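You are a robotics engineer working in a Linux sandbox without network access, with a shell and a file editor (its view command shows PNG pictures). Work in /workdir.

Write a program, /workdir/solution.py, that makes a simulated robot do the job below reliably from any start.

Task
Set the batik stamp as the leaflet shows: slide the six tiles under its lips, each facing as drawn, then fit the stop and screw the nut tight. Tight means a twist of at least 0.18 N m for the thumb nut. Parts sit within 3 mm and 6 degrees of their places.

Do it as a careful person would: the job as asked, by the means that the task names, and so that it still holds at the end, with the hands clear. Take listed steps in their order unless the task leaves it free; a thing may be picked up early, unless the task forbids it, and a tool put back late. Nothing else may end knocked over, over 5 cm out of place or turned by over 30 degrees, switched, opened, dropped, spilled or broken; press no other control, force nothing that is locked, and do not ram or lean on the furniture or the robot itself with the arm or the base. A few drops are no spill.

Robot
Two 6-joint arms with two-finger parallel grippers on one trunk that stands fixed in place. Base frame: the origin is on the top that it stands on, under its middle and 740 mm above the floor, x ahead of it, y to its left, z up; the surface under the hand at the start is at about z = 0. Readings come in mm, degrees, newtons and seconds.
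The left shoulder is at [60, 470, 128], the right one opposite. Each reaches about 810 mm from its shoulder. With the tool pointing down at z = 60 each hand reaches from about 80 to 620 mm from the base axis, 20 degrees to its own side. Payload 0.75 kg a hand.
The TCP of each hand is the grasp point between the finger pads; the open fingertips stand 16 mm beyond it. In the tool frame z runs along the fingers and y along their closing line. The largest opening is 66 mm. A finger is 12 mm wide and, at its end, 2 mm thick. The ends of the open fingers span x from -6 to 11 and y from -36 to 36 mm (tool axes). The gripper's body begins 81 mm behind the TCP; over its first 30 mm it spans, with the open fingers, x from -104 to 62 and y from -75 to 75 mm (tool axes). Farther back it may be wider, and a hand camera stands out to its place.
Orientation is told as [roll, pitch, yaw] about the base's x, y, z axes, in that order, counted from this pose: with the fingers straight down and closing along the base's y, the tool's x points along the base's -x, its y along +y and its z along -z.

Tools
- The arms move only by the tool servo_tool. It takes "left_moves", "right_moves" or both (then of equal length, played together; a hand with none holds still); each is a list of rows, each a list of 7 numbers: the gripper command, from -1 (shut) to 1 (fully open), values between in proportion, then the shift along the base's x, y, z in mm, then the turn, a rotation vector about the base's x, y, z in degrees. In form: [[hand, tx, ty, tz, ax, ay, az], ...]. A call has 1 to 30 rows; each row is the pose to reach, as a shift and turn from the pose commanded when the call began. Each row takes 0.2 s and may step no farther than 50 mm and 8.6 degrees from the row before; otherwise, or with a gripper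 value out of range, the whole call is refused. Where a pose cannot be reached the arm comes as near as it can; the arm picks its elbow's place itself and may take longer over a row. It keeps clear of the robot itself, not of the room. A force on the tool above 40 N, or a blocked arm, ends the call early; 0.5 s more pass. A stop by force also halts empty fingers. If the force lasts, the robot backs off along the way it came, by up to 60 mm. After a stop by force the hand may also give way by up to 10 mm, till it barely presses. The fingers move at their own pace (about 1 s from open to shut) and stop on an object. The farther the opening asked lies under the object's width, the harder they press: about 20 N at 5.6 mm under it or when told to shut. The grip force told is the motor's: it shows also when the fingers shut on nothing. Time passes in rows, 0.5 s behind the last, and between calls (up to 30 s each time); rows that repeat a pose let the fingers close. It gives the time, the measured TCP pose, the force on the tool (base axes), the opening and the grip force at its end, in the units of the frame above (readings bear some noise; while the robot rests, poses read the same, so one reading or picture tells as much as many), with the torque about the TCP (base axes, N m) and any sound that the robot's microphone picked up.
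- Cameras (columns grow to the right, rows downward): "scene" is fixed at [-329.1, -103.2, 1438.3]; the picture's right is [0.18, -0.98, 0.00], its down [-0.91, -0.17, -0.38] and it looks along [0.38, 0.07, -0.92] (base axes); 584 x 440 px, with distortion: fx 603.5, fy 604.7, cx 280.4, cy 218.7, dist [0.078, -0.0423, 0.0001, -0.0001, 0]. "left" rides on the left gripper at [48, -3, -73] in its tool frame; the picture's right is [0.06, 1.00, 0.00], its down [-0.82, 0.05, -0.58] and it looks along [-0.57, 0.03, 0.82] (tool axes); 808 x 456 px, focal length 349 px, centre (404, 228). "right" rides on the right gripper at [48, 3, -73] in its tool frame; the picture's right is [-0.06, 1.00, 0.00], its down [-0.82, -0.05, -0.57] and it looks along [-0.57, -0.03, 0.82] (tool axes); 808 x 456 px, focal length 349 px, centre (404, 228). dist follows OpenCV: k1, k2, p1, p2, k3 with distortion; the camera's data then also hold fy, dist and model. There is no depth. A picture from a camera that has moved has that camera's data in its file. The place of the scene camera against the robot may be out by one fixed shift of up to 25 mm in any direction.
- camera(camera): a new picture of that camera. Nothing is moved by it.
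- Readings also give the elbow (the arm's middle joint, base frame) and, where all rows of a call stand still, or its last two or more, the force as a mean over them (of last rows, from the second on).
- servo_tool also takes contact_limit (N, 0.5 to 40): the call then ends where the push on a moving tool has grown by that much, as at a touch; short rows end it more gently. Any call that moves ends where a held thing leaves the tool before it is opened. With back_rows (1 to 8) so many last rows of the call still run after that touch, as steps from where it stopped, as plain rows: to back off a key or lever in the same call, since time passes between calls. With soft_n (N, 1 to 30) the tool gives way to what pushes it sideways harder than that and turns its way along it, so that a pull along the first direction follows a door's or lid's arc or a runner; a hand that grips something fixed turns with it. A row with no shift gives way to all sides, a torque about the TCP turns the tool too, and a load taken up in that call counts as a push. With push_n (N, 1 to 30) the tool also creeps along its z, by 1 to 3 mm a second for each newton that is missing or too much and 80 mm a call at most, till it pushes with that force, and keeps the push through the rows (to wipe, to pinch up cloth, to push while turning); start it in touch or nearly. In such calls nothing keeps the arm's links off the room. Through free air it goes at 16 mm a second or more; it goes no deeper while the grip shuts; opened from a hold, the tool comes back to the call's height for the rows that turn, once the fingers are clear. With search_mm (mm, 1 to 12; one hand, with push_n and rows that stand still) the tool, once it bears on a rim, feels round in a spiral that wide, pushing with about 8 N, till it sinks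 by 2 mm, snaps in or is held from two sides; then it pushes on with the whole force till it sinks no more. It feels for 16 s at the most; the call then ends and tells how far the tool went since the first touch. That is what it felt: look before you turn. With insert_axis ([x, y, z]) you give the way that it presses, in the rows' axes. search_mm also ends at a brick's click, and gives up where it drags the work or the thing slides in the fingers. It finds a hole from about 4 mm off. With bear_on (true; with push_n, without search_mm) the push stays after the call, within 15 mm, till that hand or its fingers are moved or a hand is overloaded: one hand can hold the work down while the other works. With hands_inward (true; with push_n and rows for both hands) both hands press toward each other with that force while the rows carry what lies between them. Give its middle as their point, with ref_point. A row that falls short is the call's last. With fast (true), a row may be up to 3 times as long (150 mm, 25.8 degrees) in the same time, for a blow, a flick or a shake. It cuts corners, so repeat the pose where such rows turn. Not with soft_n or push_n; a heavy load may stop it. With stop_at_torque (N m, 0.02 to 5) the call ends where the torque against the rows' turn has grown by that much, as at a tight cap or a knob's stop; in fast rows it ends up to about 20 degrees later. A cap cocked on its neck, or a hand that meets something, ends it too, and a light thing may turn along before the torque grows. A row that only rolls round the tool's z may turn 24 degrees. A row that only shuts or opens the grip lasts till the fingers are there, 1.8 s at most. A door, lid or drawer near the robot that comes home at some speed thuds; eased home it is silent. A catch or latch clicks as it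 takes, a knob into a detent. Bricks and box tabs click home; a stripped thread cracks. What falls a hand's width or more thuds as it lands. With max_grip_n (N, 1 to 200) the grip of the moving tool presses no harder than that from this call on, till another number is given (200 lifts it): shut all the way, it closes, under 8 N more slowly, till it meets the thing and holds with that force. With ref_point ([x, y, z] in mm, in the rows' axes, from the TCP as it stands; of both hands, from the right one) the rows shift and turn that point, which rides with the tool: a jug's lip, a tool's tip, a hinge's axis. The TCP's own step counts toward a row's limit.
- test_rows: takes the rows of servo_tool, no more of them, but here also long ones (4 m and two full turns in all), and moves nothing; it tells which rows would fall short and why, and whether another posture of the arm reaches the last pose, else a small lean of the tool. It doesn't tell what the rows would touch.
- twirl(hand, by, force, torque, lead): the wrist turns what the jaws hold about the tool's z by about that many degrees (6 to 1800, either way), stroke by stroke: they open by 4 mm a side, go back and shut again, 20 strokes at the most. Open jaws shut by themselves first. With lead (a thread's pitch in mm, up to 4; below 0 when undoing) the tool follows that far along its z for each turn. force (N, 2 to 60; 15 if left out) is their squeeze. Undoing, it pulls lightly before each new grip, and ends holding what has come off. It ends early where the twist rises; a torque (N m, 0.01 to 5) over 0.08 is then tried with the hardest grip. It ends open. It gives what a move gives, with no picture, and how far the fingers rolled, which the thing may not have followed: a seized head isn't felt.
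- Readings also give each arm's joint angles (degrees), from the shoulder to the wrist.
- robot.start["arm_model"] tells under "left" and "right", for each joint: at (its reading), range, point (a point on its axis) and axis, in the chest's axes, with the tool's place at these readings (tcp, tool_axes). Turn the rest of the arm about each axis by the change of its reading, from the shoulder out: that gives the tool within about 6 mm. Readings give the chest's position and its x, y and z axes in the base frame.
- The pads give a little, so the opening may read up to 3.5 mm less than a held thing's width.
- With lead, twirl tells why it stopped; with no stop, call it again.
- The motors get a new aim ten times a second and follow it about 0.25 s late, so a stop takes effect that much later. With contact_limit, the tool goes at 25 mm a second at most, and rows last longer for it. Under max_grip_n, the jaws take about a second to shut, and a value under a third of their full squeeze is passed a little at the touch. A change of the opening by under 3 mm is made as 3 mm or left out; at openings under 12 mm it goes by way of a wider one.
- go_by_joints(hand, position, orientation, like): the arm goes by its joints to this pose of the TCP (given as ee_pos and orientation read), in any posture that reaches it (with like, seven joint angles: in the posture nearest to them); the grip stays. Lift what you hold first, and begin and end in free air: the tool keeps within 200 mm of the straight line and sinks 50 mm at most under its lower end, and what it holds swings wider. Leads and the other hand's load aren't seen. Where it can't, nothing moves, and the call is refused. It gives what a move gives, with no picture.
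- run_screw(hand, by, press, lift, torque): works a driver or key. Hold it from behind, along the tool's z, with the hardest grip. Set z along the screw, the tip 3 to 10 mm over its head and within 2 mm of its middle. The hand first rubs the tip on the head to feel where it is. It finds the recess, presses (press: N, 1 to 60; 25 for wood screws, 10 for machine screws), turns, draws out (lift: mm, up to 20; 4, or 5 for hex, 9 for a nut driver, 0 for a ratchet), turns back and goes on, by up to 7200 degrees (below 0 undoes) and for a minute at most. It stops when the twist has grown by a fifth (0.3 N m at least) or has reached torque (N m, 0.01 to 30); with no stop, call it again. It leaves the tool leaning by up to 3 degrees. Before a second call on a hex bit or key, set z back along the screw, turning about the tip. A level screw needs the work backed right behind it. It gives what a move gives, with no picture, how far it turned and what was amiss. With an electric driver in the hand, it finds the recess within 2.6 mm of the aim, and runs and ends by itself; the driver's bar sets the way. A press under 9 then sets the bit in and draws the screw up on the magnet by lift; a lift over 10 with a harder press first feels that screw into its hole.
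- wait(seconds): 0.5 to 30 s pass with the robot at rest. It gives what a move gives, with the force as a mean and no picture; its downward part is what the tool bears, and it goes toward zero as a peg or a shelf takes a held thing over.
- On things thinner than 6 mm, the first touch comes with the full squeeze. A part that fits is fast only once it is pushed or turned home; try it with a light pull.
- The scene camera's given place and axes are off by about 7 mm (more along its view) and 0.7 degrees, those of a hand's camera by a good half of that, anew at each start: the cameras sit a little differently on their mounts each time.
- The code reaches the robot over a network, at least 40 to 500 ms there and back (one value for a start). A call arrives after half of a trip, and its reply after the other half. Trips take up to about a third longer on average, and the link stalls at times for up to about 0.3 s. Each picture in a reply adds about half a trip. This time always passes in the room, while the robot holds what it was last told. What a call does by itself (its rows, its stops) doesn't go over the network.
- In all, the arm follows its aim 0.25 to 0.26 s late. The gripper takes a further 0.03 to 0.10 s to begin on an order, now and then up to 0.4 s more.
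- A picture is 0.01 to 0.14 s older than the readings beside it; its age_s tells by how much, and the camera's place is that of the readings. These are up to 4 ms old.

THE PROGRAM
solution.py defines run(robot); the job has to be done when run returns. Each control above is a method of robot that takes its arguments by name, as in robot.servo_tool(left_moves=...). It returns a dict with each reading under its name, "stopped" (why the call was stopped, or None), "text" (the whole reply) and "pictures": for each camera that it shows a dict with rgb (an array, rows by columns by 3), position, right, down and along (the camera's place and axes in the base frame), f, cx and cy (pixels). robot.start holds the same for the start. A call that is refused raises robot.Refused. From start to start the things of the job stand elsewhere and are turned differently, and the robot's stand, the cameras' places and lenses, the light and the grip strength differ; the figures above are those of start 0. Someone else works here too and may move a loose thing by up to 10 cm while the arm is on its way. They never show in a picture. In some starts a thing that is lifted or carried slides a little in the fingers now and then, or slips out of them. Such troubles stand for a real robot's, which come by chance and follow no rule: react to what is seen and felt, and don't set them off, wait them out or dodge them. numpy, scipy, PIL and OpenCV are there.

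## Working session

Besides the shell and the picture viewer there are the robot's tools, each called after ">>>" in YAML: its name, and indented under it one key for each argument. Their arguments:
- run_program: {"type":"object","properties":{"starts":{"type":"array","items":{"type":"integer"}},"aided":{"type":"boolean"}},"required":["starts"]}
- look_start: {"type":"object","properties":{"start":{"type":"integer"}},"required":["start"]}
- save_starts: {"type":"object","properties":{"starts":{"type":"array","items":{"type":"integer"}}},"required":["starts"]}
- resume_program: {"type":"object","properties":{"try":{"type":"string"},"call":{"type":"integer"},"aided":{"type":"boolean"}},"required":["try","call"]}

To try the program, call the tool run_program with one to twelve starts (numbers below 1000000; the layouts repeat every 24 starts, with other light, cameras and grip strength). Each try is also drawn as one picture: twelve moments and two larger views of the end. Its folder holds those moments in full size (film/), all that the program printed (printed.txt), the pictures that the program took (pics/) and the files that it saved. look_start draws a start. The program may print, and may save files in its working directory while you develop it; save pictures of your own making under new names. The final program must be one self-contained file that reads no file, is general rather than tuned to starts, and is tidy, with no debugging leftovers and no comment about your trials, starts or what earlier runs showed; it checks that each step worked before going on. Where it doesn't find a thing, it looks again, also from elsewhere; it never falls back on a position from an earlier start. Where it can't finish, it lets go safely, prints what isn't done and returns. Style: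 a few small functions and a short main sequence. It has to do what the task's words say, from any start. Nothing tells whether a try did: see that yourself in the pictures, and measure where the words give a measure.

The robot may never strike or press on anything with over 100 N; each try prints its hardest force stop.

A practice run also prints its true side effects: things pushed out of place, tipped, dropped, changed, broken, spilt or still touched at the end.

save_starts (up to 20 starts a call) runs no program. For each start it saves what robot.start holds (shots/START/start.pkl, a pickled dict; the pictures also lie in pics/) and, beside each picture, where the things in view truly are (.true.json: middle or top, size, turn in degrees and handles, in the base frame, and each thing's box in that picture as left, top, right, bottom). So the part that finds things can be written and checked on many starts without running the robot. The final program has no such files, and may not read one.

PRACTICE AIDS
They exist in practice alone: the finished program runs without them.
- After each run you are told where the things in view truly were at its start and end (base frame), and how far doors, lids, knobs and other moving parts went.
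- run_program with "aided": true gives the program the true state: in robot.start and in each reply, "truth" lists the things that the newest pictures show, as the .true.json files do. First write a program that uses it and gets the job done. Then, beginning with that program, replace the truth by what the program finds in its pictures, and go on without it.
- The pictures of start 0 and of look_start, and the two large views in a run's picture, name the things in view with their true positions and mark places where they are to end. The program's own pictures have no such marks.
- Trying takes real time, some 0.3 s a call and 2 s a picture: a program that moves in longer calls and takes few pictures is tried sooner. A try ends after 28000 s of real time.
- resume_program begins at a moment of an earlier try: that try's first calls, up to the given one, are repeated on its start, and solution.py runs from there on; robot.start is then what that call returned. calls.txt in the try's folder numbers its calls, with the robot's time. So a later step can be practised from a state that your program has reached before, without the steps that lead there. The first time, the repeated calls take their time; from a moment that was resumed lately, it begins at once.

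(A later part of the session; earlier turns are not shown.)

View /workdir/v/a.png

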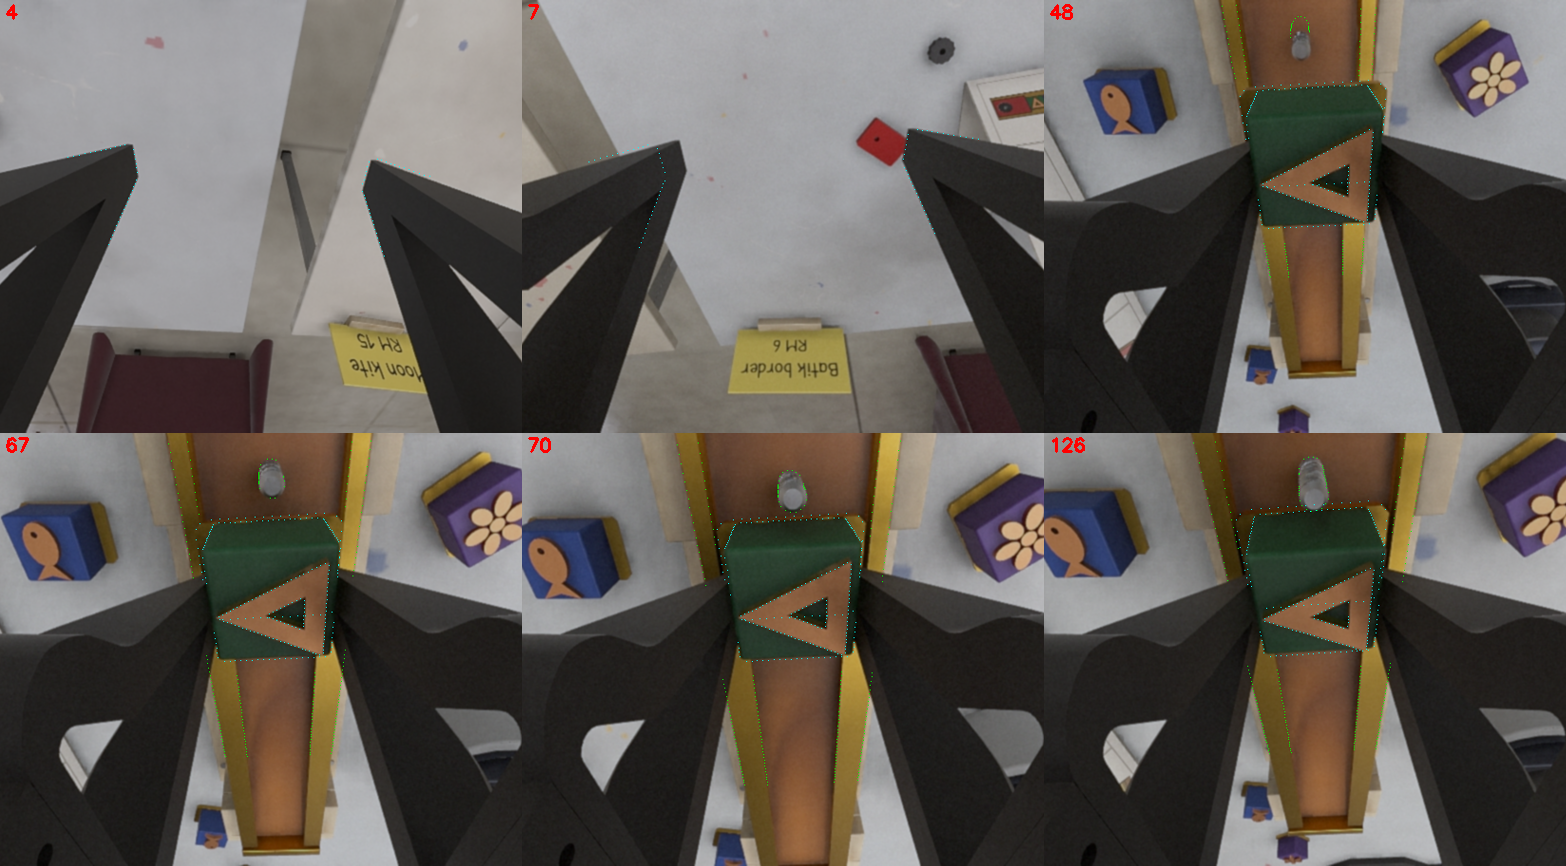

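```bash
cd /workdir && ls && wc -l src/*.py && cat src/a_geom.py src/b_shapes.py
```

```text
body.pkl
build.py
cams.pkl
crop.py
dev
ed.py
fobs.pkl
layouts.pkl
lib.py
mont.py
old
ov.py
pics
resume.py
runs
scams.pkl
shots
show.py
sim.py
solution.py
src
start0
summ.py
t1.py
t10.py
t11.py
t12.py
t13.py
t14.py
t2.py
t3.py
t4.py
t5.py
t6.py
t7.py
t8.py
t9.py
v
  105 src/a_geom.py
  157 src/b_shapes.py
  172 src/c_view.py
  147 src/d_arm.py
  103 src/e_bench.py
  182 src/f_plan.py
  222 src/g_look.py
  295 src/h_job.py
 1383 total
"""Sets the batik stamp: six tiles under the lips, then the stop, then the thumb nut.

The hand cameras measure the stamp, the fingers and each part by fitting their outlines. These
measurements also calibrate the arms. Lengths are in mm, poses are 4 x 4 matrices.
"""
import functools
import itertools
from dataclasses import dataclass, replace

import cv2
import numpy as np
from numpy.linalg import inv, norm
from scipy.spatial.transform import Rotation

# Heights over the table and places along the stamp, from its middle toward the stud.
FLOOR, RAIL_TOP, STOP_TOP, THREAD_TOP, STUD_TOP = 67.0, 71.0, 76.5, 82.0, 87.0
END_WALL, SEAT, ENTRY, STUD = -117.0, 48.0, 83.0, 105.0
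TILE, HOLE = 30.0, 12.0
SHOULDER = {"left": np.array([60.0, 470.0, 128.0]), "right": np.array([60.0, -470.0, 128.0])}
UPPER_ARM, CRANK, FOREARM, HAND, TIP = np.hypot(60, 300), np.arctan2(60, 300), 300.0, 199.8, 16.0
LIMITS = np.array([[-170, -100, 24, -170, 13, -173], [170, 68, 172, 170, 121, 173]])


class Failed(Exception):
    """A step did not work."""


# ---------------------------------------------------------------- poses and kinematics

def shift(x=0.0, y=0.0, z=0.0):
    pose = np.eye(4)
    pose[:3, 3] = x, y, z
    return pose


def turn(axis, degrees):
    pose = np.eye(4)
    i, j = {"x": (1, 2), "y": (2, 0), "z": (0, 1)}[axis]
    c, s = np.cos(np.radians(degrees)), np.sin(np.radians(degrees))
    pose[i, i], pose[i, j], pose[j, i], pose[j, j] = c, -s, s, c
    return pose


def flat(x, y, yaw, z=0.0):
    return shift(x, y, z) @ turn("z", yaw)


def yaw_of(pose):
    return np.degrees(np.arctan2(pose[1, 0], pose[0, 0]))


def apply(pose, points):
    return np.asarray(points, float) @ pose[:3, :3].T + pose[:3, 3]


def as_pose(step):
    """The pose of a shift and a rotation vector in degrees."""
    pose = shift(*step[:3])
    pose[:3, :3] = cv2.Rodrigues(np.radians(step[3:]))[0]
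    return pose


def as_step(pose):
    return np.r_[pose[:3, 3], Rotation.from_matrix(pose[:3, :3]).as_rotvec(degrees=True)]


DOWN = turn("y", 180)


def links(side, q):
    """The elbow's, the wrist's and the tool's pose at joint angles q."""
    upper = shift(*SHOULDER[side]) @ turn("z", q[0]) @ turn("y", q[1])
    elbow = upper @ shift(UPPER_ARM * np.sin(CRANK), 0, UPPER_ARM * np.cos(CRANK)) @ turn("y", q[2])
    wrist = elbow @ shift(z=FOREARM) @ turn("z", q[3]) @ turn("y", q[4])
    return elbow, wrist, wrist @ turn("z", q[5]) @ shift(z=HAND)


def forward(side, q):
    return links(side, q)[2]


def inverse(side, pose):
    """The joint angles, elbow up, that give a tool pose; NaN where it is out of reach."""
    wrist = apply(pose, (0, 0, -HAND)) - SHOULDER[side]
    far = norm(wrist)
    if not 60 < far < UPPER_ARM + FOREARM:
        return np.full(6, np.nan)
    waist = np.arctan2(wrist[1], wrist[0])
    lift = np.arccos((UPPER_ARM**2 + far**2 - FOREARM**2) / (2 * UPPER_ARM * far))
    bend = np.arccos((UPPER_ARM**2 + FOREARM**2 - far**2) / (2 * UPPER_ARM * FOREARM))
    q = np.degrees([waist, np.arctan2(norm(wrist[:2]), wrist[2]) - lift - CRANK, np.pi - bend + CRANK])
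    m = (turn("z", q[0]) @ turn("y", q[1] + q[2])).T @ pose
    return np.r_[q, np.degrees([np.arctan2(m[1, 2], m[0, 2]), np.arccos(np.clip(m[2, 2], -1, 1)),
                                np.arctan2(m[2, 1], -m[2, 0])])]


def within_limits(q, margin=0.0):
    return (q > LIMITS[0] + margin).all() and (q < LIMITS[1] - margin).all()


def slopes(function, x, step=1e-3):
    """The Jacobian of a function at x."""
    here = function(x)
    return np.array([function(x + step * unit) - here for unit in np.eye(len(x))]).T / step


# ---------------------------------------------------------------- models of the things

UP = np.array([0.0, 0.0, 1.0])
# Weights of red, green and blue that are larger on the thing than next to it.
BRASS, COPPER, STEEL, RED, BLACK = (0, 1, -1), (1, 0, -1), (-1, 0, 1), (1, -1, 0), (-0.33, -0.33, -0.33)


class Shape:
    """Samples along edges. One shows where its own face looks at the camera and the other doesn't."""

    def __init__(self, rows):
        self.points, self.along, self.own, self.other, self.colour = np.array(rows, float).swapaxes(0, 1)
        self.black = (self.colour == BLACK).all(1).any()


def edge(a, b, colour, own=UP, other=None, pitch=1.5):
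    """The samples from a to b, with the own face on their left."""
    a, b = np.array(a, float), np.array(b, float)
    length = norm(b - a)
    count = max(1, int(length / pitch))
    other = -np.asarray(own) if other is None else other
    return [(a + (b - a) * (i + 1) / (count + 1), (b - a) / length, own, other, colour) for i in range(count)]


def twin_edges(a, b, *how):
    """An edge and its mirror image across y = 0."""
    return edge(a, b, *how) + edge(np.multiply(b, (1, -1, 1)), np.multiply(a, (1, -1, 1)), *how)


def ring(corners, z, colour, pitch=1.5):
    """The rim of a level face whose corners run anticlockwise."""
    return [row for a, b in zip(corners, np.roll(corners, -1, 0))
            for row in edge((*a, z), (*b, z), colour, pitch=pitch)]


def prism(corners, low, high, colour, pitch=1.5):
    """The silhouette of an upright convex prism."""
    rows, after = [], np.roll(corners, -1, 0)
    faces = [np.r_[b[1] - a[1], a[0] - b[0], 0] for a, b in zip(corners, after)]
    for i, (a, b) in enumerate(zip(corners, after)):
        for start, end, own, other in (((*a, high), (*b, high), UP, faces[i]),
                                       ((*a, low), (*b, low), faces[i], -UP),
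                                       ((*a, high), (*a, low), faces[i], faces[i - 1])):
            rows += edge(start, end, colour, own, other, pitch) + edge(end, start, colour, other, own, pitch)
    return rows


def oblong(x, y, cut=0.0):
    corners = [(x, y - cut), (x - cut, y), (cut - x, y), (-x, y - cut)] if cut else [(x, y), (-x, y)]
    return corners + [(-a, -b) for a, b in corners]


def oval(x, a, b, yaw=0, count=14):
    angles = np.linspace(0, 2 * np.pi, count, endpoint=False)
    a, b = np.array([a, b]) / np.cos(np.pi / count)
    return apply(turn("z", yaw), np.c_[x + a * np.cos(angles), b * np.sin(angles), 0 * angles])[:, :2]


def stamp_shape(start):
    """The brass end wall, rails and lips and the stud, from a place along the stamp on."""
    rows = ring([(END_WALL, -26), (END_WALL, 26), (-125, 26), (-125, -26)], 75, BRASS, 2)
    rows += prism(oval(STUD, 3, 3, count=16), FLOOR, STUD_TOP - 1.5, STEEL)
    rail = [(68, 21.1, RAIL_TOP), (125, 21.1, RAIL_TOP), (125, 26, RAIL_TOP), (68, 26, RAIL_TOP)]
    lip = [(-114, 15.4, 73.2), (60.1, 15.4, 73.2), (64.1, 16.6, 73.2), (64.1, 21, 73.2)]
    for a, b in (*zip(rail, rail[1:]), *zip(lip, lip[1:]), ((63, 26, 73.2), (-114, 26, 73.2))):
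        rows += twin_edges(a, b, BRASS, UP, -UP, 0.7 if norm(np.subtract(a, b)) < 9 else 2)
    return Shape([row for row in rows if row[0][0] > start])


def finger_shape():
    """The ends of the fully open fingers, in the tool's frame."""
    lines = [((-1.6, 33, TIP), (-6.9, 33.5, -10)), ((8.4, 33, TIP), (-1.6, 33, TIP)), ((11.1, 43.7, 0), (8.4, 34, TIP))]
    return Shape([row for a, b in lines for row in twin_edges(a, b, BLACK, -UP)])


def tile_shape(paint, rims):
    """A painted block on a brass foot, with a raised copper design."""
    design = [row for rim in rims for row in ring(np.array(rim), 29, COPPER, 1.0)]
    return Shape(prism(oblong(15, 20, 2), 0, 3, BRASS, 2.5) + prism(oblong(14.65, 14.65), 3, 26, paint) + design)


def nut_shape():
    """A twelve-pointed star of two hexagons over a hidden collar, with a dark hole."""
    star = [row for yaw in (0, 30) for row in prism(oval(0, 11.26, 11.26, yaw, 6), 3, 13, BLACK, 1.2)]
    hole = ring(oval(0, 3.18, 3.18, count=20)[::-1], 13, np.negative(BLACK))
    return Shape([row for row in star if norm(row[0][:2]) > 11.7 and not row[1][2]] + hole)


@dataclass(frozen=True, eq=False)
class Kind:
    """A kind of part: how it looks, how it is gripped and how it can lie."""
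    name: str
    shape: Shape
    colour: tuple                   # hue, its range, least saturation, greatest value; none for black
    alike: int = 360                # the turn after which it is the same again
    half: tuple = (15, 20, 14.5)    # half sizes
    width: float = 30               # between the fingers
    grip_at: float = 12             # height of the fingertips over its foot
    falls: tuple = ((90, 0, 15), (90, 180, 15), (103, 90, 17), (103, 270, 17), (180, 90, 14.5))

    def span(self, grasp):
        """Its width between the fingers of a tool at this pose in its frame."""
        return 2 * self.half[0] if abs(grasp[0, 1]) > 0.7 else self.width

    def fallen(self):
        """Its poses when it has fallen over toward x, each from a lean, a spin and its middle's height."""
        return [shift(z=z) @ turn("y", lean) @ flat(0, 0, spin, -self.half[2]) for lean, spin, z in self.falls]


FISH_RIM = [*np.roll(oval(3.5, 9.5, 6.8, count=20), 9, 0)[:-1], (-13, 8), (-10.5, 0), (-13, -8)]
SHOOT_RIMS = [[(0, 13.3), (-12.2, -12), (12.2, -12)], [(0, 1.8), (4.3, -7), (-4.3, -7)]]
PETALS = [oval(8.3, 4.7, 3.1, yaw, 10) for yaw in range(0, 360, 60)]
STOP_RIMS = prism(oblong(28.7, 19.7, 2), 0, 10, RED) + ring(oval(HOLE, 3.5, 3.5, count=20)[::-1], 10, RED)
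SHOOT = Kind("shoot tile", tile_shape((-1, 1, 0), SHOOT_RIMS), (130, 45, 0.2, 170))
FLOWER = Kind("flower tile", tile_shape((0, -1, 1), PETALS), (275, 28, 0.25, 170), 180)
FISH = Kind("fish tile", tile_shape((-1, 0, 1), [FISH_RIM]), (225, 18, 0.35, 140))
STOP = Kind("stop", Shape(STOP_RIMS), (0, 10, 0.55, 400), 360, (29, 20, 5), 40, 4, ())
NUT = Kind("nut", nut_shape(), (), 30, (13, 13, 6.5), 26, 3, ((90, 0, 12.5),))
TILES = (FLOWER, SHOOT, FISH)
KINDS = (NUT, *TILES, STOP)
STAMP, MOUTH, FINGERS = stamp_shape(-130), stamp_shape(-20), finger_shape()
# The leaflet's design from the closed end on: each tile with its turn against the stamp, whose
# x runs toward the stud. A fish looks along its own x, a shoot points along its own y.
DESIGN = [(SHOOT, 0), (FLOWER, 0), (FISH, 0), (FISH, 180), (FLOWER, 0), (SHOOT, 180)]
LEAFLET_FACE, LEAFLET_BACK = shift(y=-96) @ turn("x", 62.5), shift(y=96) @ turn("x", 102)


def stamp_probes():
    """Points (x, y, z, weight) on the stamp's orange top and around it."""
    along = [(x, y, 70, 1 if abs(y) < 20 else -1) for x in range(-120, 121, 20) for y in (-38, -18, 0, 18, 38)]
    return np.array(along + [(x, y, 70, -2) for x in (-135, 135) for y in (-18, 0, 18)], float)


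def leaflet_probes():
    """Points (x, y, z, weight) on the leaflet's three rows of pictures and on the paper between."""
    spans = [(220, -195, -120), (220, -60, 200), (133, -195, 75), (133, 110, 165),
             (50, -195, -145), (50, -60, 35), (50, 65, 195)]
    rows = [(u, v, 0, 1) for v, a, b in spans for u in np.linspace(a, b, (b - a) // 18 + 1)]
    rows += [(u, v, 0, -0.65) for v in (12, 92, 168, 252) for u in range(-190, 200, 20)]
    rows = np.array(rows + [(u, v, 0, -2) for u, v in ((-118, 50), (50, 50), (195, 133), (-100, 220))])
    return np.c_[apply(LEAFLET_FACE, rows[:, :3]), rows[:, 3]]


@functools.cache
def hand_points(gap):
    """Points on the fingers, the gripper's body and the camera, in the tool's frame."""
    levels = np.array([(16, -2, 9, 2), (0, -7, 12, 11), (-40, -22, 28, 25), (-80, -30, 30, 25)], float)
    points = []
    for z in (16, 8, 0, -10, -20, -30, -42, -55, -68):
        back, front, thick = (np.interp(-z, -levels[:, 0], column) for column in levels.T[1:])
        points += [(x, s * (gap / 2 + y), z) for x in np.linspace(back, front, 3) for y in (0, thick) for s in (-1, 1)]
    points += itertools.product((-30, 0, 30), np.linspace(-75, 75, 7), (-81, -105))
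    points += itertools.product((40, 62), (-12, 12), (-65, -95))
    points += itertools.product((-115, -88, -60), (-25, 0, 25), (-95, -135))
    points += itertools.product((-30, 30), (-30, 30), (-130, -160, -190))
    return np.array(points, float)
```

```bash
cd /workdir && cat src/c_view.py src/d_arm.py
```

```text
# ---------------------------------------------------------------- pictures

@dataclass
class Fit:
    """A thing's pose in the camera, how well its outline matched and the pose's information matrix."""
    pose: np.ndarray
    matched: int
    share: float
    info: np.ndarray

    @property
    def score(self):
        return self.matched * self.share


class View:
    """A picture, balanced so that the grey of the table is 150, with its camera's model."""

    def __init__(self, picture):
        rgb = picture["rgb"].astype(np.float32)
        some = rgb[::5, ::5].reshape(-1, 3)
        top = some.max(1)
        pale = some[(top > 70) & (top < 253) & (some.min(1) > 0.7 * top)]
        grey = np.median(pale, 0) if len(pale) > 50 else np.full(3, 150.0)
        self.rgb = cv2.GaussianBlur(rgb * (150 / grey).astype(np.float32), (0, 0), 0.7)
        self.hue, self.sat, self.value = cv2.split(cv2.cvtColor(self.rgb, cv2.COLOR_RGB2HSV))
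        black = ((self.value < 92) & ((self.sat - 0.12) * self.value < 4)).astype(np.uint8)
        self.black = cv2.morphologyEx(black, cv2.MORPH_OPEN, np.ones((5, 5), np.uint8))
        self.covered = cv2.dilate(self.black, np.ones((7, 7), np.uint8))
        self.lively = cv2.merge([np.minimum(self.value * (1 + 1.5 * self.sat), 135)] * 3)
        self.focal = np.array([picture["f"], picture.get("fy", picture["f"])])
        self.centre = np.array([picture["cx"], picture["cy"]]) - 0.5
        self.k1, self.k2 = picture.get("dist", (0, 0))[:2]
        self.pose = shift(*picture["position"])
        axes = np.array([picture["right"], picture["down"], picture["along"]]).T
        self.pose[:3, :3] = Rotation.from_matrix(axes).as_matrix()

    def bulge(self, rays):
        square = np.minimum((rays**2).sum(-1, keepdims=True), 1.0)
        return 1 + self.k1 * square + self.k2 * square**2

    def pixels(self, points):
        """Where points, given in the camera's frame, are in the picture."""
        rays = points[..., :2] / np.maximum(points[..., 2:], 1.0)
        return rays * self.bulge(rays) * self.focal + self.centre

    def where(self, points):
        """Where points, given in the base frame, are in the picture."""
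        return self.pixels(apply(inv(self.pose), points))

    def on_level(self, pixels, z):
        """The points at height z that these pixels show."""
        rays = (np.asarray(pixels, float) - self.centre) / self.focal
        rays = rays / self.bulge(rays / self.bulge(rays))
        rays = np.concatenate([rays, np.ones_like(rays[..., :1])], -1) @ self.pose[:3, :3].T
        return self.pose[:3, 3] + rays * (z - self.pose[2, 3]) / np.minimum(rays[..., 2:], -1e-3)

    def lookup(self, image, pixels, outside=0):
        column, row = np.moveaxis(np.rint(pixels).astype(int), -1, 0)
        height, width = image.shape[:2]
        inside = (column > 2) & (column < width - 3) & (row > 2) & (row < height - 3)
        return np.where(inside, image[row * inside, column * inside], outside)

    def in_sight(self, shape, pose, blockers):
        """The samples of a shape's outline that the camera can see at this pose."""
        eye = inv(pose)[:3, 3] - shape.points
        seen = ((eye * shape.own).sum(1) > 0) & ((eye * shape.other).sum(1) < 0)
        points = apply(pose, shape.points)
        cover = self.covered * (not shape.black)
        seen &= (points[:, 2] > 20) & (self.lookup(cover, self.pixels(points), 1) == 0)
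        return np.flatnonzero(seen & ~hidden(np.zeros(3), points, blockers))

    def edges(self, shape, chosen, pose, reach):
        """For each chosen sample the best edge within reach pixels: its place, normal and validity."""
        here = self.pixels(apply(pose, shape.points[chosen]))
        along = self.pixels(apply(pose, shape.points[chosen] + 0.1 * shape.along[chosen])) - here
        along /= norm(along, axis=1, keepdims=True) + 1e-9
        out = np.c_[-along[:, 1], along[:, 0]]
        steps = np.arange(-reach - 1, reach + 1.01, 0.5)
        grid = here[:, None] + steps[None, :, None] * out[:, None]
        image = self.lively if shape.black else self.rgb
        colours = sum(cv2.remap(image, (grid + k * along[:, None]).astype(np.float32), None,
                                cv2.INTER_LINEAR, borderMode=cv2.BORDER_REPLICATE) for k in (-1, 0, 1))
        profile = (colours * shape.colour[chosen, None]).sum(2) / 3
        drop, steps = profile[:, :-2] - profile[:, 2:], steps[1:-1]
        peaks = (drop[:, 1:-1] >= drop[:, :-2]) & (drop[:, 1:-1] > drop[:, 2:])
        score = drop[:, 1:-1] * peaks * np.exp(-0.5 * (steps[1:-1] / reach) ** 2)
        best = score.argmax(1) + 1
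        a, b, c = (drop[np.arange(len(best)), best + k] for k in (-1, 0, 1))
        found = here + out * (steps[best] + 0.25 * (a - c) / np.minimum(a - 2 * b + c, -1e-6))[:, None]
        return found, out, score.max(1) > 3.5

    def fit(self, shape, pose, guess, spread, reaches, blockers):
        """Fits a shape's outline from a pose on. The guess is good to spread (mm and degrees, own axes)."""
        prior = np.diag(1 / np.square(np.asarray(spread, float)))
        for reach in reaches:
            chosen = self.in_sight(shape, pose, blockers)
            if len(chosen) < 8:
                return Fit(guess, 0, 0.0, np.zeros((6, 6)))
            found, out, valid = self.edges(shape, chosen, pose, reach)
            points, found, out = shape.points[chosen][valid], found[valid], out[valid]
            for _ in range(3):
                seen = apply(pose, points)
                miss = ((found - self.pixels(seen)) * out).sum(1)
                depth = np.maximum(seen[:, 2:], 1.0)
                pull = np.c_[out, -(out * seen[:, :2]).sum(1)[:, None] / depth] * self.focal[0] / depth
                pull = pull @ pose[:3, :3]
                slope = np.c_[pull, np.radians(np.cross(points, pull))]
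                weight = (2.0 / reach / (1 + (4 * miss / reach) ** 2)) ** 2
                info = slope.T @ (slope * weight[:, None])
                step = slope.T @ (weight * miss) - prior @ as_step(inv(guess) @ pose)
                pose = pose @ as_pose(np.linalg.solve(info + prior, step))
        matched = int((abs(miss) < 0.9).sum())
        return Fit(pose, matched, matched / len(chosen), info)

    def best_fit(self, shape, guesses, spread, reaches=(16, 10, 6, 4, 3, 2, 2), blockers=(), anchored=False):
        """The best fit from several guesses. Anchored, what the picture leaves open stays as in the first."""
        fits = [self.fit(shape, guess, guesses[0] if anchored else guess, spread, reaches, blockers) for guess in guesses]
        return max(fits, key=lambda fit: fit.score)

    def locate(self, probes, mask, cell=5, rim=50):
        """The standing pose at which weighted probes best cover a mask, and how well they do."""
        grid = np.moveaxis(np.mgrid[-550:900:cell, -700:700:cell], 0, -1)
        mask = cv2.GaussianBlur(mask.astype(np.float32), (0, 0), 1.0)
        maps = {z: self.lookup(mask, self.where(np.dstack([grid, np.full(grid.shape[:2], z)])))
                for z in set(probes[:, 2])}
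        found = []
        for yaw in range(0, 360, 2):
            cells = np.rint(apply(turn("z", yaw), probes[:, :3])[:, :2] / cell).astype(int)
            score = sum(weight * maps[z][rim + i:i - rim, rim + j:j - rim]
                        for (i, j), (z, weight) in zip(cells, probes[:, 2:].tolist()))
            i, j = np.unravel_index(score.argmax(), score.shape)
            found.append((flat(*grid[rim + i, rim + j], yaw), score[i, j] / np.maximum(probes[:, 3], 0).sum()))
        return max(found, key=lambda pair: pair[1])

    def orange(self):
        r, g, b = np.moveaxis(self.rgb, -1, 0)
        return (b < 0.55 * r) & (g > 0.38 * r) & (g < 0.9 * r) & (r > 50)

    def printed(self):
        return (self.sat > 0.22) & (self.black == 0)

    def blobs(self, kind, level=0.0):
        """Where at this level there are patches of a kind's colour and size, and how vague each is."""
        mask = self.black
        if kind.colour:
            hue, hue_range, least, brightest = kind.colour
            near = abs((self.hue - hue + 180) % 360 - 180) < hue_range
            mask = (near & (self.sat > least) & (self.value < brightest) & (self.black == 0)).astype(np.uint8)
            mask = cv2.morphologyEx(mask, cv2.MORPH_CLOSE, np.ones((5, 5), np.uint8))
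        for outline in cv2.findContours(mask, cv2.RETR_EXTERNAL, cv2.CHAIN_APPROX_NONE)[0]:
            centre, sides, _ = cv2.minAreaRect(outline)
            spot = self.on_level(centre, level + 1.2 * kind.half[2])
            depth = apply(inv(self.pose), spot)[2]
            sides = (np.array(sides) + 1) * depth / self.focal[0] / kind.width
            if 0 < depth < 720 and sides.min() > 0.55 and 0.8 < sides.max() < 2.2:
                cut_off = kind.colour and self.lookup(self.covered, outline[:, 0], 1).mean() > 0.12
                yield spot, max(300, norm(spot - self.pose[:3, 3])) + 300 * bool(cut_off)


def hidden(eye, points, boxes):
    """Which sight lines from the eye to the points pass through one of the boxes (pose, half sizes)."""
    blocked = np.zeros(len(points), bool)
    for pose, half in boxes:
        start = apply(inv(pose), eye)
        way = apply(inv(pose), points) - start
        way[abs(way) < 1e-6] = 1e-6
        a, b = (-np.asarray(half) - start) / way, (np.asarray(half) - start) / way
        enter, leave = np.minimum(a, b).max(-1), np.maximum(a, b).min(-1)
        blocked |= (enter < leave) & (enter < 1) & (leave > 0)
    return blocked

# ---------------------------------------------------------------- the arms

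# By friction a joint moves only once its aim leads it by about this many degrees.
PLAY = np.array([0.2, 0.8, 0.4, 0.2, 0.35, 0.25])
STRIDE = 32    # mm in a row
# The sets of joints for a small correction, those that move most finely first.
JOINT_SETS = sorted((list(joints) for count in range(1, 7) for joints in itertools.combinations(range(6), count)),
                    key=lambda joints: np.array([4, 9, 6, 1.5, 2, 1])[joints].sum())


def between(side, a, b, mm):
    """Joint postures from a to b, close enough to be rows."""
    poses = [forward(side, q) for q in np.linspace(a, b, 7)]
    steps = np.array([as_step(inv(one) @ two) for one, two in zip(poses, poses[1:])])
    count = 6 * max(norm(steps[:, :3], axis=1).max() / mm, norm(steps[:, 3:], axis=1).max() / 7.8)
    return list(np.linspace(a, b, int(count) + 2)[1:])


class Arm:
    """One arm with its calibration. It learns the lead that each joint's aim needs as it moves."""

    def __init__(self, robot, side, offsets):
        self.robot, self.side, self.offsets = robot, side, offsets
        self.take(robot.start)
        self.aim, self.sag, self.play = self.read, np.zeros(6), PLAY
        self.mount = self.told_mount = inv(self.pose) @ View(robot.start["pictures"][side]).pose
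        self.jaw, self.kind, self.held, self.tried = 1.0, None, None, []

    @property
    def q(self):
        return self.read + self.offsets

    @property
    def pose(self):
        return forward(self.side, self.q)

    @property
    def holding(self):
        return bool(self.kind) and abs(self.gap - self.kind.span(inv(self.held)) + 1) < 4

    @property
    def twist(self):
        """The torque with which the hand turns about its z."""
        return -self.pose[:3, 2] @ self.reply[self.side + "_moment"]

    def take(self, reply):
        pose = shift(*reply[self.side + "_ee_pos"])
        pose[:3, :3] = Rotation.from_euler("xyz", reply[self.side + "_orientation"], degrees=True).as_matrix()
        self.read, self.reply = inverse(self.side, pose @ DOWN), reply
        self.gap = reply[self.side + "_finger_gap"]

    def picture(self):
        view = View(self.robot.camera(camera=self.side)["pictures"][self.side])
        self.read = inverse(self.side, view.pose @ inv(self.told_mount))
        view.pose = self.pose @ self.mount
        return view

    def send(self, aims, mm=STRIDE, **watch):
        """Moves the commanded pose through these joint aims. Tells whether a watched torque stopped it."""
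        rows = [row for a, b in zip([self.aim, *aims], aims) for row in between(self.side, a, b, mm)]
        for first in range(0, len(rows), 22):
            start, moves = forward(self.side, self.aim), []
            for aim in rows[first:first + 22]:
                pose = forward(self.side, aim)
                moves.append([self.jaw, *(pose - start)[:3, 3].tolist(), *as_step(pose @ inv(start))[3:].tolist()])
            self.take(self.robot.servo_tool(**{self.side + "_moves": moves}, **watch))
            self.aim, stopped = aim, self.reply["stopped"]
            if stopped or (abs(aim - self.sag - self.read) > (5, 5, 5, 5, 5, 9)).any():
                self.aim = self.read + self.sag * (not stopped)
                if watch and "torque" in str(stopped):
                    return True
                raise Failed(f"the {self.side} arm did not get there ({stopped or 'it fell short'})")
        return False

    def drive(self, stops, mm=STRIDE, relax=True):
        """Goes through joint postures, leading each joint the way it is to move. Gives the last ways."""
        stops, aims = [self.read] + [q - self.offsets for q in stops], []
        for a, b in zip(stops, stops[1:]):
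            way = np.sign(b - a) * (abs(b - a) > 0.02)
            aims += [q + self.sag + way * self.play for q in (a, b)]
        self.send(aims + [aims[-1]] * 2 + [stops[-1] + self.sag] * relax, mm)
        return way

    def move(self, *stops, mm=STRIDE):
        """Drives through free air and learns from how far each joint fell short."""
        small = abs(stops[-1] - [self.q, *stops][-2]) < 2
        way = self.drive(stops, mm)
        short = (stops[-1] - self.q) * np.where(small, 0.8, 1)
        lead = self.sag + way * self.play + short
        self.play = np.clip(self.play + small * way * short / 2, 0.3 * PLAY, 2 * PLAY)
        self.sag = np.clip(lead - way * self.play, -2, 2)
        self.aim = self.aim + self.sag - (lead - way * self.play)

    def relax(self):
        """Stops pressing on whatever the hand touches."""
        self.send([self.read + self.sag])

    def settle(self, goal, tolerance, tries=8):
        """Brings the tool or what it holds to a pose, within a tolerance in that pose's axes."""
        held = np.eye(4) if self.held is None else self.held

        def miss(q):
            return as_step(inv(goal) @ forward(self.side, q) @ held) / tolerance

        for _ in range(tries):
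            now, slope = miss(self.q), slopes(miss, self.q)
            if abs(now).max() < 1:
                break
            for joints in JOINT_SETS:
                step = np.zeros(6)
                step[joints] = np.linalg.lstsq(slope[:, joints], -now, rcond=None)[0]
                if abs(now + slope @ step).max() < 0.65 and abs(step).max() < 3:
                    break
            self.move(self.q + step)
        return abs(miss(self.q)).max() < 1

    def nodded(self, q, rise):
        """The posture in which the shoulder alone has raised the tool from q."""
        out = norm(forward(self.side, q)[:2, 3] - SHOULDER[self.side][:2])
        return q - np.eye(6)[1] * np.degrees(rise / out)

    def roll(self, angle, **watch):
        """Turns the last joint alone to an angle."""
        return self.send([np.r_[self.aim[:5], angle - self.offsets[5]]] * 3, **watch)

    def set_gap(self, gap):
        self.jaw = float(np.clip(gap / 33 - 1, -1, 1))
        self.send([self.aim])

    def posture(self, pose):
        q = inverse(self.side, pose)
        if not within_limits(q):
            raise Failed(f"the {self.side} arm can't reach a pose")
        return q

    def aloft(self, waist, out=150):
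        """A posture high over everything, with the camera looking outward."""
        return inverse(self.side, flat(*SHOULDER[self.side][:2], waist) @ shift(out, 0, 335) @ DOWN)

    def find_fingers(self, view):
        """Corrects the camera's mount by where it sees the open fingers."""
        guesses = [inv(self.told_mount) @ shift(x, y) for x in (-8, 0, 8) for y in (-6, 0, 6)]
        fit = view.best_fit(FINGERS, guesses, (8, 8, 8, 0.01, 0.01, 0.01))
        if fit.share > 0.45:
            self.mount = inv(fit.pose)
        return fit.share > 0.45
```

```bash
cd /workdir && cat src/e_bench.py src/f_plan.py
```

```text
# ---------------------------------------------------------------- what stands on the table

@dataclass(eq=False)
class Part:
    kind: Kind
    pose: np.ndarray
    vague: float = 300          # about the distance from which it was seen
    fallen: np.ndarray = None   # how it lies within that pose, if it has fallen over

    def apart(self, point):
        return norm(self.pose[:2, 3] - point[:2])


class Bench:
    """The arms, the stamp, the leaflet and the loose parts, as far as they are known."""

    def __init__(self, robot):
        self.robot = robot
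        # A Kalman filter's state: each arm's joint offsets, then the stamp's x, y and yaw.
        self.state = np.zeros(15)
        self.doubt = np.diag(np.square([1.2, 1.2, 1.5, 2.5, 2.5, 3] * 2 + [20, 20, 3]))
        self.arms = [Arm(robot, "left", self.state[:6]), Arm(robot, "right", self.state[6:12])]
        self.leaflet, self.parts, self.tiles_set = None, [], 0

    @property
    def stamp(self):
        return flat(*self.state[12:])

    def calibrate(self, arm, fit, stamp=True):
        """Learns from a sighting of the stamp, or of a part that stands somewhere on the table."""
        own = slice(0, 6) if arm.side == "left" else slice(6, 12)

        def miss(state):
            seen = forward(arm.side, arm.read + state[own]) @ arm.mount @ fit.pose
            return as_step(inv(seen) @ (flat(*state[12:]) if stamp else flat(*seen[:2, 3], yaw_of(seen))))

        floor = (0.4, 0.4, 0.5, 0.3, 0.15, 0.1) if stamp else (99, 99, 1.5, 1, 1, 99)
        state = self.state.copy()
        for _ in range(3):
            slope = slopes(miss, state)
            noise = inv(fit.info + 1e-4 * np.eye(6)) + np.diag(np.square(floor)) + 0.01 * slope[:, own] @ slope[:, own].T
            gain = self.doubt @ slope.T @ inv(slope @ self.doubt @ slope.T + noise)
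            state = self.state - gain @ (miss(state) + slope @ (self.state - state))
        self.state[:] = state
        self.doubt = self.doubt - gain @ slope @ self.doubt

    def fixtures(self):
        """The things that stand still, as boxes: pose, half sizes, radius of the upright edges."""
        stamp, row = self.stamp, TILE * self.tiles_set / 2
        boxes = [(stamp @ shift(z=10), (139, 47, 10), 0), (stamp @ shift(z=37), (126, 28, 37), 0),
                 (stamp @ shift(STUD, 0, 77), (3, 3, 10), 3),
                 *((stamp @ shift(x, 0, 33), (27, 39, 33), 0) for x in (-110, 110)),
                 (shift(z=65), (48, 48, 65), 48), (shift(z=90) @ turn("y", -16) @ shift(z=240), (38, 38, 270), 38),
                 (self.leaflet @ LEAFLET_FACE @ shift(y=148), (220, 156, 7), 0),
                 (self.leaflet @ LEAFLET_BACK @ shift(y=135), (220, 142, 10), 0)]
        boxes += [(shift(*shoulder[:2], 85), (100, 100, 85), 100) for shoulder in SHOULDER.values()]
        return boxes + [(stamp @ shift(SEAT + TILE / 2 - row, 0, 82), (row, 15, 14), 0)] * (row > 0)

    def obstacles(self, but=()):
        """A function that tells how far points are from all that is on the table but some parts."""
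        boxes = self.fixtures()
        for part in self.parts:
            radius, height = 0.92 * norm(part.kind.half[:2]), part.kind.half[2]
            middle = apply(part.pose, (0, 0, height))
            boxes += [(shift(*middle), (radius, radius, height), radius)] * (part not in but)
        poses, half, radius = (np.array(column, float) for column in zip(*boxes))
        into = inv(poses)

        def distance(points):
            over = abs(points @ into[:, :3, :3].swapaxes(1, 2) + into[:, None, :3, 3]) - half[:, None]
            side = np.hypot(*np.maximum(over[..., :2] + radius[:, None, None], 0).T).T - radius[:, None]
            return np.hypot(np.maximum(side, 0), np.maximum(over[..., 2], 0)).min(0)

        return distance

    def in_the_clear(self, eye, points):
        """Which points no fixture hides from an eye."""
        return ~hidden(eye, np.array(points), [(pose, np.subtract(half, (r / 2, r / 2, 0))) for pose, half, r in self.fixtures()])

    def blockers(self, view):
        """Where the row of tiles in the stamp may be, as a box in a camera's frame."""
        half = (SEAT + TILE / 2 - END_WALL) / 2
        return [(inv(view.pose) @ self.stamp @ shift(END_WALL + half, 0, 82), (half + 1, 16, 15))] * (self.tiles_set > 0)

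    def notice(self, view):
        """Brings the list of loose parts up to date with a picture."""
        eye = view.pose[:3, 3]
        bare = cv2.erode(((view.value > 110) & (view.sat < 0.2)).astype(np.uint8), np.ones((5, 5), np.uint8))
        for part in list(self.parts):
            middle = apply(part.pose, (0, 0, part.kind.half[2]))
            if view.lookup(bare, view.where(middle)) and self.in_the_clear(eye, [middle])[0]:
                self.parts.remove(part)
        for kind in KINDS:
            for spot, vague in view.blobs(kind):
                if -120 < spot[0] < 620 and abs(spot[1]) < 590 and self.in_the_clear(eye, [spot])[0]:
                    self.add(Part(kind, shift(*spot[:2]), vague))

    def add(self, part):
        """Lists a part, unless one at the same place was seen better."""
        same = [old for old in self.parts if old.apart(part.pose[:, 3]) < 29]
        if all(part.vague <= old.vague for old in same):
            self.parts = [old for old in self.parts if old not in same] + [part]

# ---------------------------------------------------------------- planning

HOVER, SPARE, RELAY = 42, 15, 35    # height before a grasp, spare opening, effort of a regrasp
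TILTS = (0, 10, -10, 20, -20, 32, -32)


@dataclass
class Plan:
    """An arm takes a part by a grasp to a goal: into the stamp, or to a spot for a regrasp."""
    arm: Arm
    grasp: np.ndarray
    goal: np.ndarray
    final: bool
    effort: float


NO_PLAN = Plan(None, None, None, False, np.inf)


def easiest(plans):
    return min([NO_PLAN, *plans], key=lambda plan: plan.effort)


def grasps(kind, yaws, tilts, places=(0,)):
    """Tool poses in a part's frame: at places along its x, turned by yaws, leaning by tilts."""
    pads = shift(0 if kind is NUT else -3, 0, -12)
    return [flat(x * (yaw % 180 == 0), 0, yaw, kind.grip_at + 4 + abs(tilt) / 12)
            @ turn("y", -tilt if yaw >= 180 else tilt) @ DOWN @ pads
            for x in places for yaw in yaws for tilt in tilts]


def opening(kind, grasp):
    return min(66, kind.span(grasp) + SPARE)


def room(arm, q, gap, distance, load=()):
    """How far the arm and points that it carries stay from the obstacles in posture q."""
    elbow, wrist, tool = links(arm.side, q)
    hand = apply(tool, np.vstack([hand_points(round(gap)), *load]))
    clear = distance(np.vstack([np.linspace(elbow[:3, 3], wrist[:3, 3], 8), hand]))
    return min(clear[:8].min() - 45, clear[8:].min(), hand[:, 2].min() + 10)


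def effort(arm, kind, pose, grasp, distance):
    """How awkward it is to come down to a part's pose with a grasp; infinite where that can't be done."""
    low = inverse(arm.side, pose @ grasp)
    if not within_limits(low, 6):
        return np.inf
    high = inverse(arm.side, shift(z=HOVER) @ pose @ grasp)
    if not within_limits(high, 4):
        return np.inf
    in_stamp = abs(pose[2, 3] - FLOOR) < 12    # there the fingers come close to the rails by design
    way = (low + (high - low) * in_stamp / 3, (low + high) / 2, high)
    clear = min(room(arm, q, opening(kind, grasp), distance) for q in way)
    tilt = np.degrees(np.arccos(np.clip(-(pose @ grasp)[2, 2], -1, 1)))
    awkward = max(0, 12 - clear) ** 2 / 2 + max(0, 55 - low[2]) + abs(low[5]) / 40 + tilt / 3
    awkward += sum(40 * (abs(q - low).max() < 6) for q in arm.tried)
    return awkward if clear > 2 else np.inf


def ways_to_set(bench, kind, place):
    """The arms and grasps with which a part can be brought to its place in the stamp.

    The fingers close across the channel. The camera sees most from the side of the stud, and
    from the last tile on it has to be there.
    """
    distance, plans = bench.obstacles(but=bench.parts), []
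    across = grasps(kind, (0, 180), TILTS[:5], (HOLE, HOLE / 2) if kind is STOP else (0,))
    across = grasps(kind, range(0, 360, 30), (0,)) if kind is NUT else across
    for arm, grasp, yaw in itertools.product(bench.arms, across, range(0, 360, kind.alike)):
        goal = place @ turn("z", yaw)
        poor_view = (goal @ grasp)[0, 0] < 0.9
        if not poor_view or bench.tiles_set < len(DESIGN) - 1:
            path = [goal] + [shift(SEAT - ENTRY + 6) @ goal] * (kind in TILES)
            cost = max(effort(arm, kind, bench.stamp @ at, grasp, distance) for at in path)
            plans.append(Plan(arm, grasp, goal, True, 2 * cost + 15 * poor_view))
    return plans


def ways_to_put(bench, part, arm, grasp, lean):
    """The plans by which an arm with this grasp can put a part on the table, leaning so."""
    distance = bench.obstacles(but=[part])
    goals = [flat(*spot, yaw) @ lean for spot in free_spots(part, [arm], distance)[:24:2] for yaw in range(0, 360, 30)]
    return [Plan(arm, grasp, goal, False, effort(arm, part.kind, goal, grasp, distance) + count / 30)
            for count, goal in enumerate(goals)]


def ways_to_right(bench, part):
    """The arms and grasps with which a fallen part can be tipped most of the way back."""
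    tipped = shift(-part.kind.half[2]) @ turn("y", -70) @ shift(part.kind.half[2])
    return [easiest(ways_to_put(bench, part, arm, grasp, tipped))
            for arm in bench.arms for grasp in grasps(part.kind, (0, 180), (25, 35, 45))]


def free_spots(part, arms, distance):
    """Spots on the table for a regrasp, the roomiest and easiest to reach first."""
    spots = np.mgrid[-40:540:30, -420:421:30, 9:10].reshape(3, -1).T.astype(float)
    clear = np.minimum(distance(spots), distance(spots + (0, 0, 18)))
    reach = np.array([norm(spots[:, :2] - SHOULDER[arm.side][:2], axis=1) for arm in arms]).max(0)
    merit = np.minimum(clear, 85) - 0.5 * np.maximum(reach - 530, 0) - 0.04 * norm(spots - part.pose[:3, 3], axis=1)
    usable = (clear > 34) & (reach < 690)
    return spots[usable][np.argsort(-merit[usable]), :2]


def plan_for(bench, part, settings):
    """The easiest next move that brings a part toward its place."""
    distance = bench.obstacles(but=[part])
    settings = [plan for plan in settings if plan.effort < np.inf]

    def taking(plans, pose):
        return [replace(plan, effort=plan.effort + effort(plan.arm, part.kind, pose, plan.grasp, distance))
                for plan in plans]

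    best = easiest(taking(settings, part.pose))
    if best.effort < easiest(settings).effort + RELAY:
        return best
    apart = 180 if part.fallen is not None else 30 if part.kind is NUT else 90
    loose = grasps(part.kind, range(0, 360, apart), TILTS, (0, HOLE, -HOLE) if part.kind is STOP else (0,))
    any_way = [Plan(arm, grasp, None, False, RELAY) for arm in bench.arms for grasp in loose]
    picks = sorted((plan for plan in taking(any_way, part.pose) if plan.effort < np.inf), key=lambda plan: plan.effort)
    setter = easiest(settings).arm
    if not picks or not setter:
        return best
    onward = [sorted(settings, key=lambda plan: plan.effort)[:10]]
    if all(pick.arm is not setter for pick in picks):
        onward.append([replace(plan, effort=4 * RELAY) for plan in any_way if plan.arm is setter])
    for seconds in onward:
        for count, spot in enumerate(free_spots(part, (picks[0].arm, setter), distance)[:40]):
            for pose in (flat(*spot, yaw) for yaw in range(0, 360 if apart > 30 else 30, 15)):
                second = easiest(taking(seconds, pose)).effort
                if second + picks[0].effort < best.effort:
                    first = easiest(taking(picks[:16], pose))
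                    best = easiest([best, replace(first, goal=pose, effort=first.effort + second)])
            if best.effort < picks[0].effort + seconds[0].effort + 10 + 3 * count:
                return best
    return best


def raised(arm, q, height, out):
    """The posture with the tool at least so high and at most so far out from the shoulder."""
    pose = forward(arm.side, q)
    away = pose[:2, 3] - SHOULDER[arm.side][:2]
    return inverse(arm.side, shift(*away * min(0, out / norm(away) - 1), max(0, height - pose[2, 3])) @ pose)


def route(bench, arm, goal):
    """Postures that lead to a goal posture by a short way with room to spare."""
    distance, gap = bench.obstacles(), max(arm.gap, 33 * (arm.jaw + 1))
    load = [apply(arm.held @ shift(z=arm.kind.half[2]), np.multiply(corner, arm.kind.half))
            for corner in itertools.product((-1, 1), repeat=3) if arm.kind]

    def clearance(q):
        return room(arm, q, gap, distance, load)

    def upward(q):
        vias = [raised(arm, q, *how) for how in ((0, 999), (105, 999), (150, 540), (230, 470), (335, 300))]
        return [via for via in vias if within_limits(via)] + [np.r_[arm.aloft(q[0], 250)[:5], q[5]]]

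    def ways_out(q):
        """Ways up from a posture; from a tight spot also such that begin with a step aside."""
        steps = [flat(0, 0, yaw) @ flat(45, 0, -yaw, 20) for yaw in range(0, 360, 45) if clearance(q) < 15]
        asides = filter(within_limits, (inverse(arm.side, step @ forward(arm.side, q)) for step in steps))
        asides = sorted(asides, key=lambda aside: -clearance(aside) - 2 * clearance((aside + q) / 2))[:1]
        return [[via] for via in upward(q)] + [[aside, via] for aside in asides for via in upward(aside)]

    def legs(stops):
        return [q for a, b in zip([arm.q, *stops], stops) for q in between(arm.side, a, b, 22)]

    best, least = None, np.inf
    options = [[*up, *down[::-1], goal] for up, down in itertools.product(ways_out(arm.q), ways_out(goal))]
    for stops, path in sorted(((stops, legs(stops)) for stops in options), key=lambda pair: len(pair[1])):
        cost = len(path)
        for count, q in enumerate(path):
            if cost < least:
                clear = clearance(q)
                cost += max(0, 24 - clear) ** 2 / 40 if clear > 1 else 100 if count < 2 else np.inf
        if cost < least:
            best, least = stops, cost
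    if not best:
        raise Failed(f"no free way for the {arm.side} arm")
    return [b for a, b in zip([arm.q, *best], best) if abs(b - a).max() > 0.01] or [goal]
```

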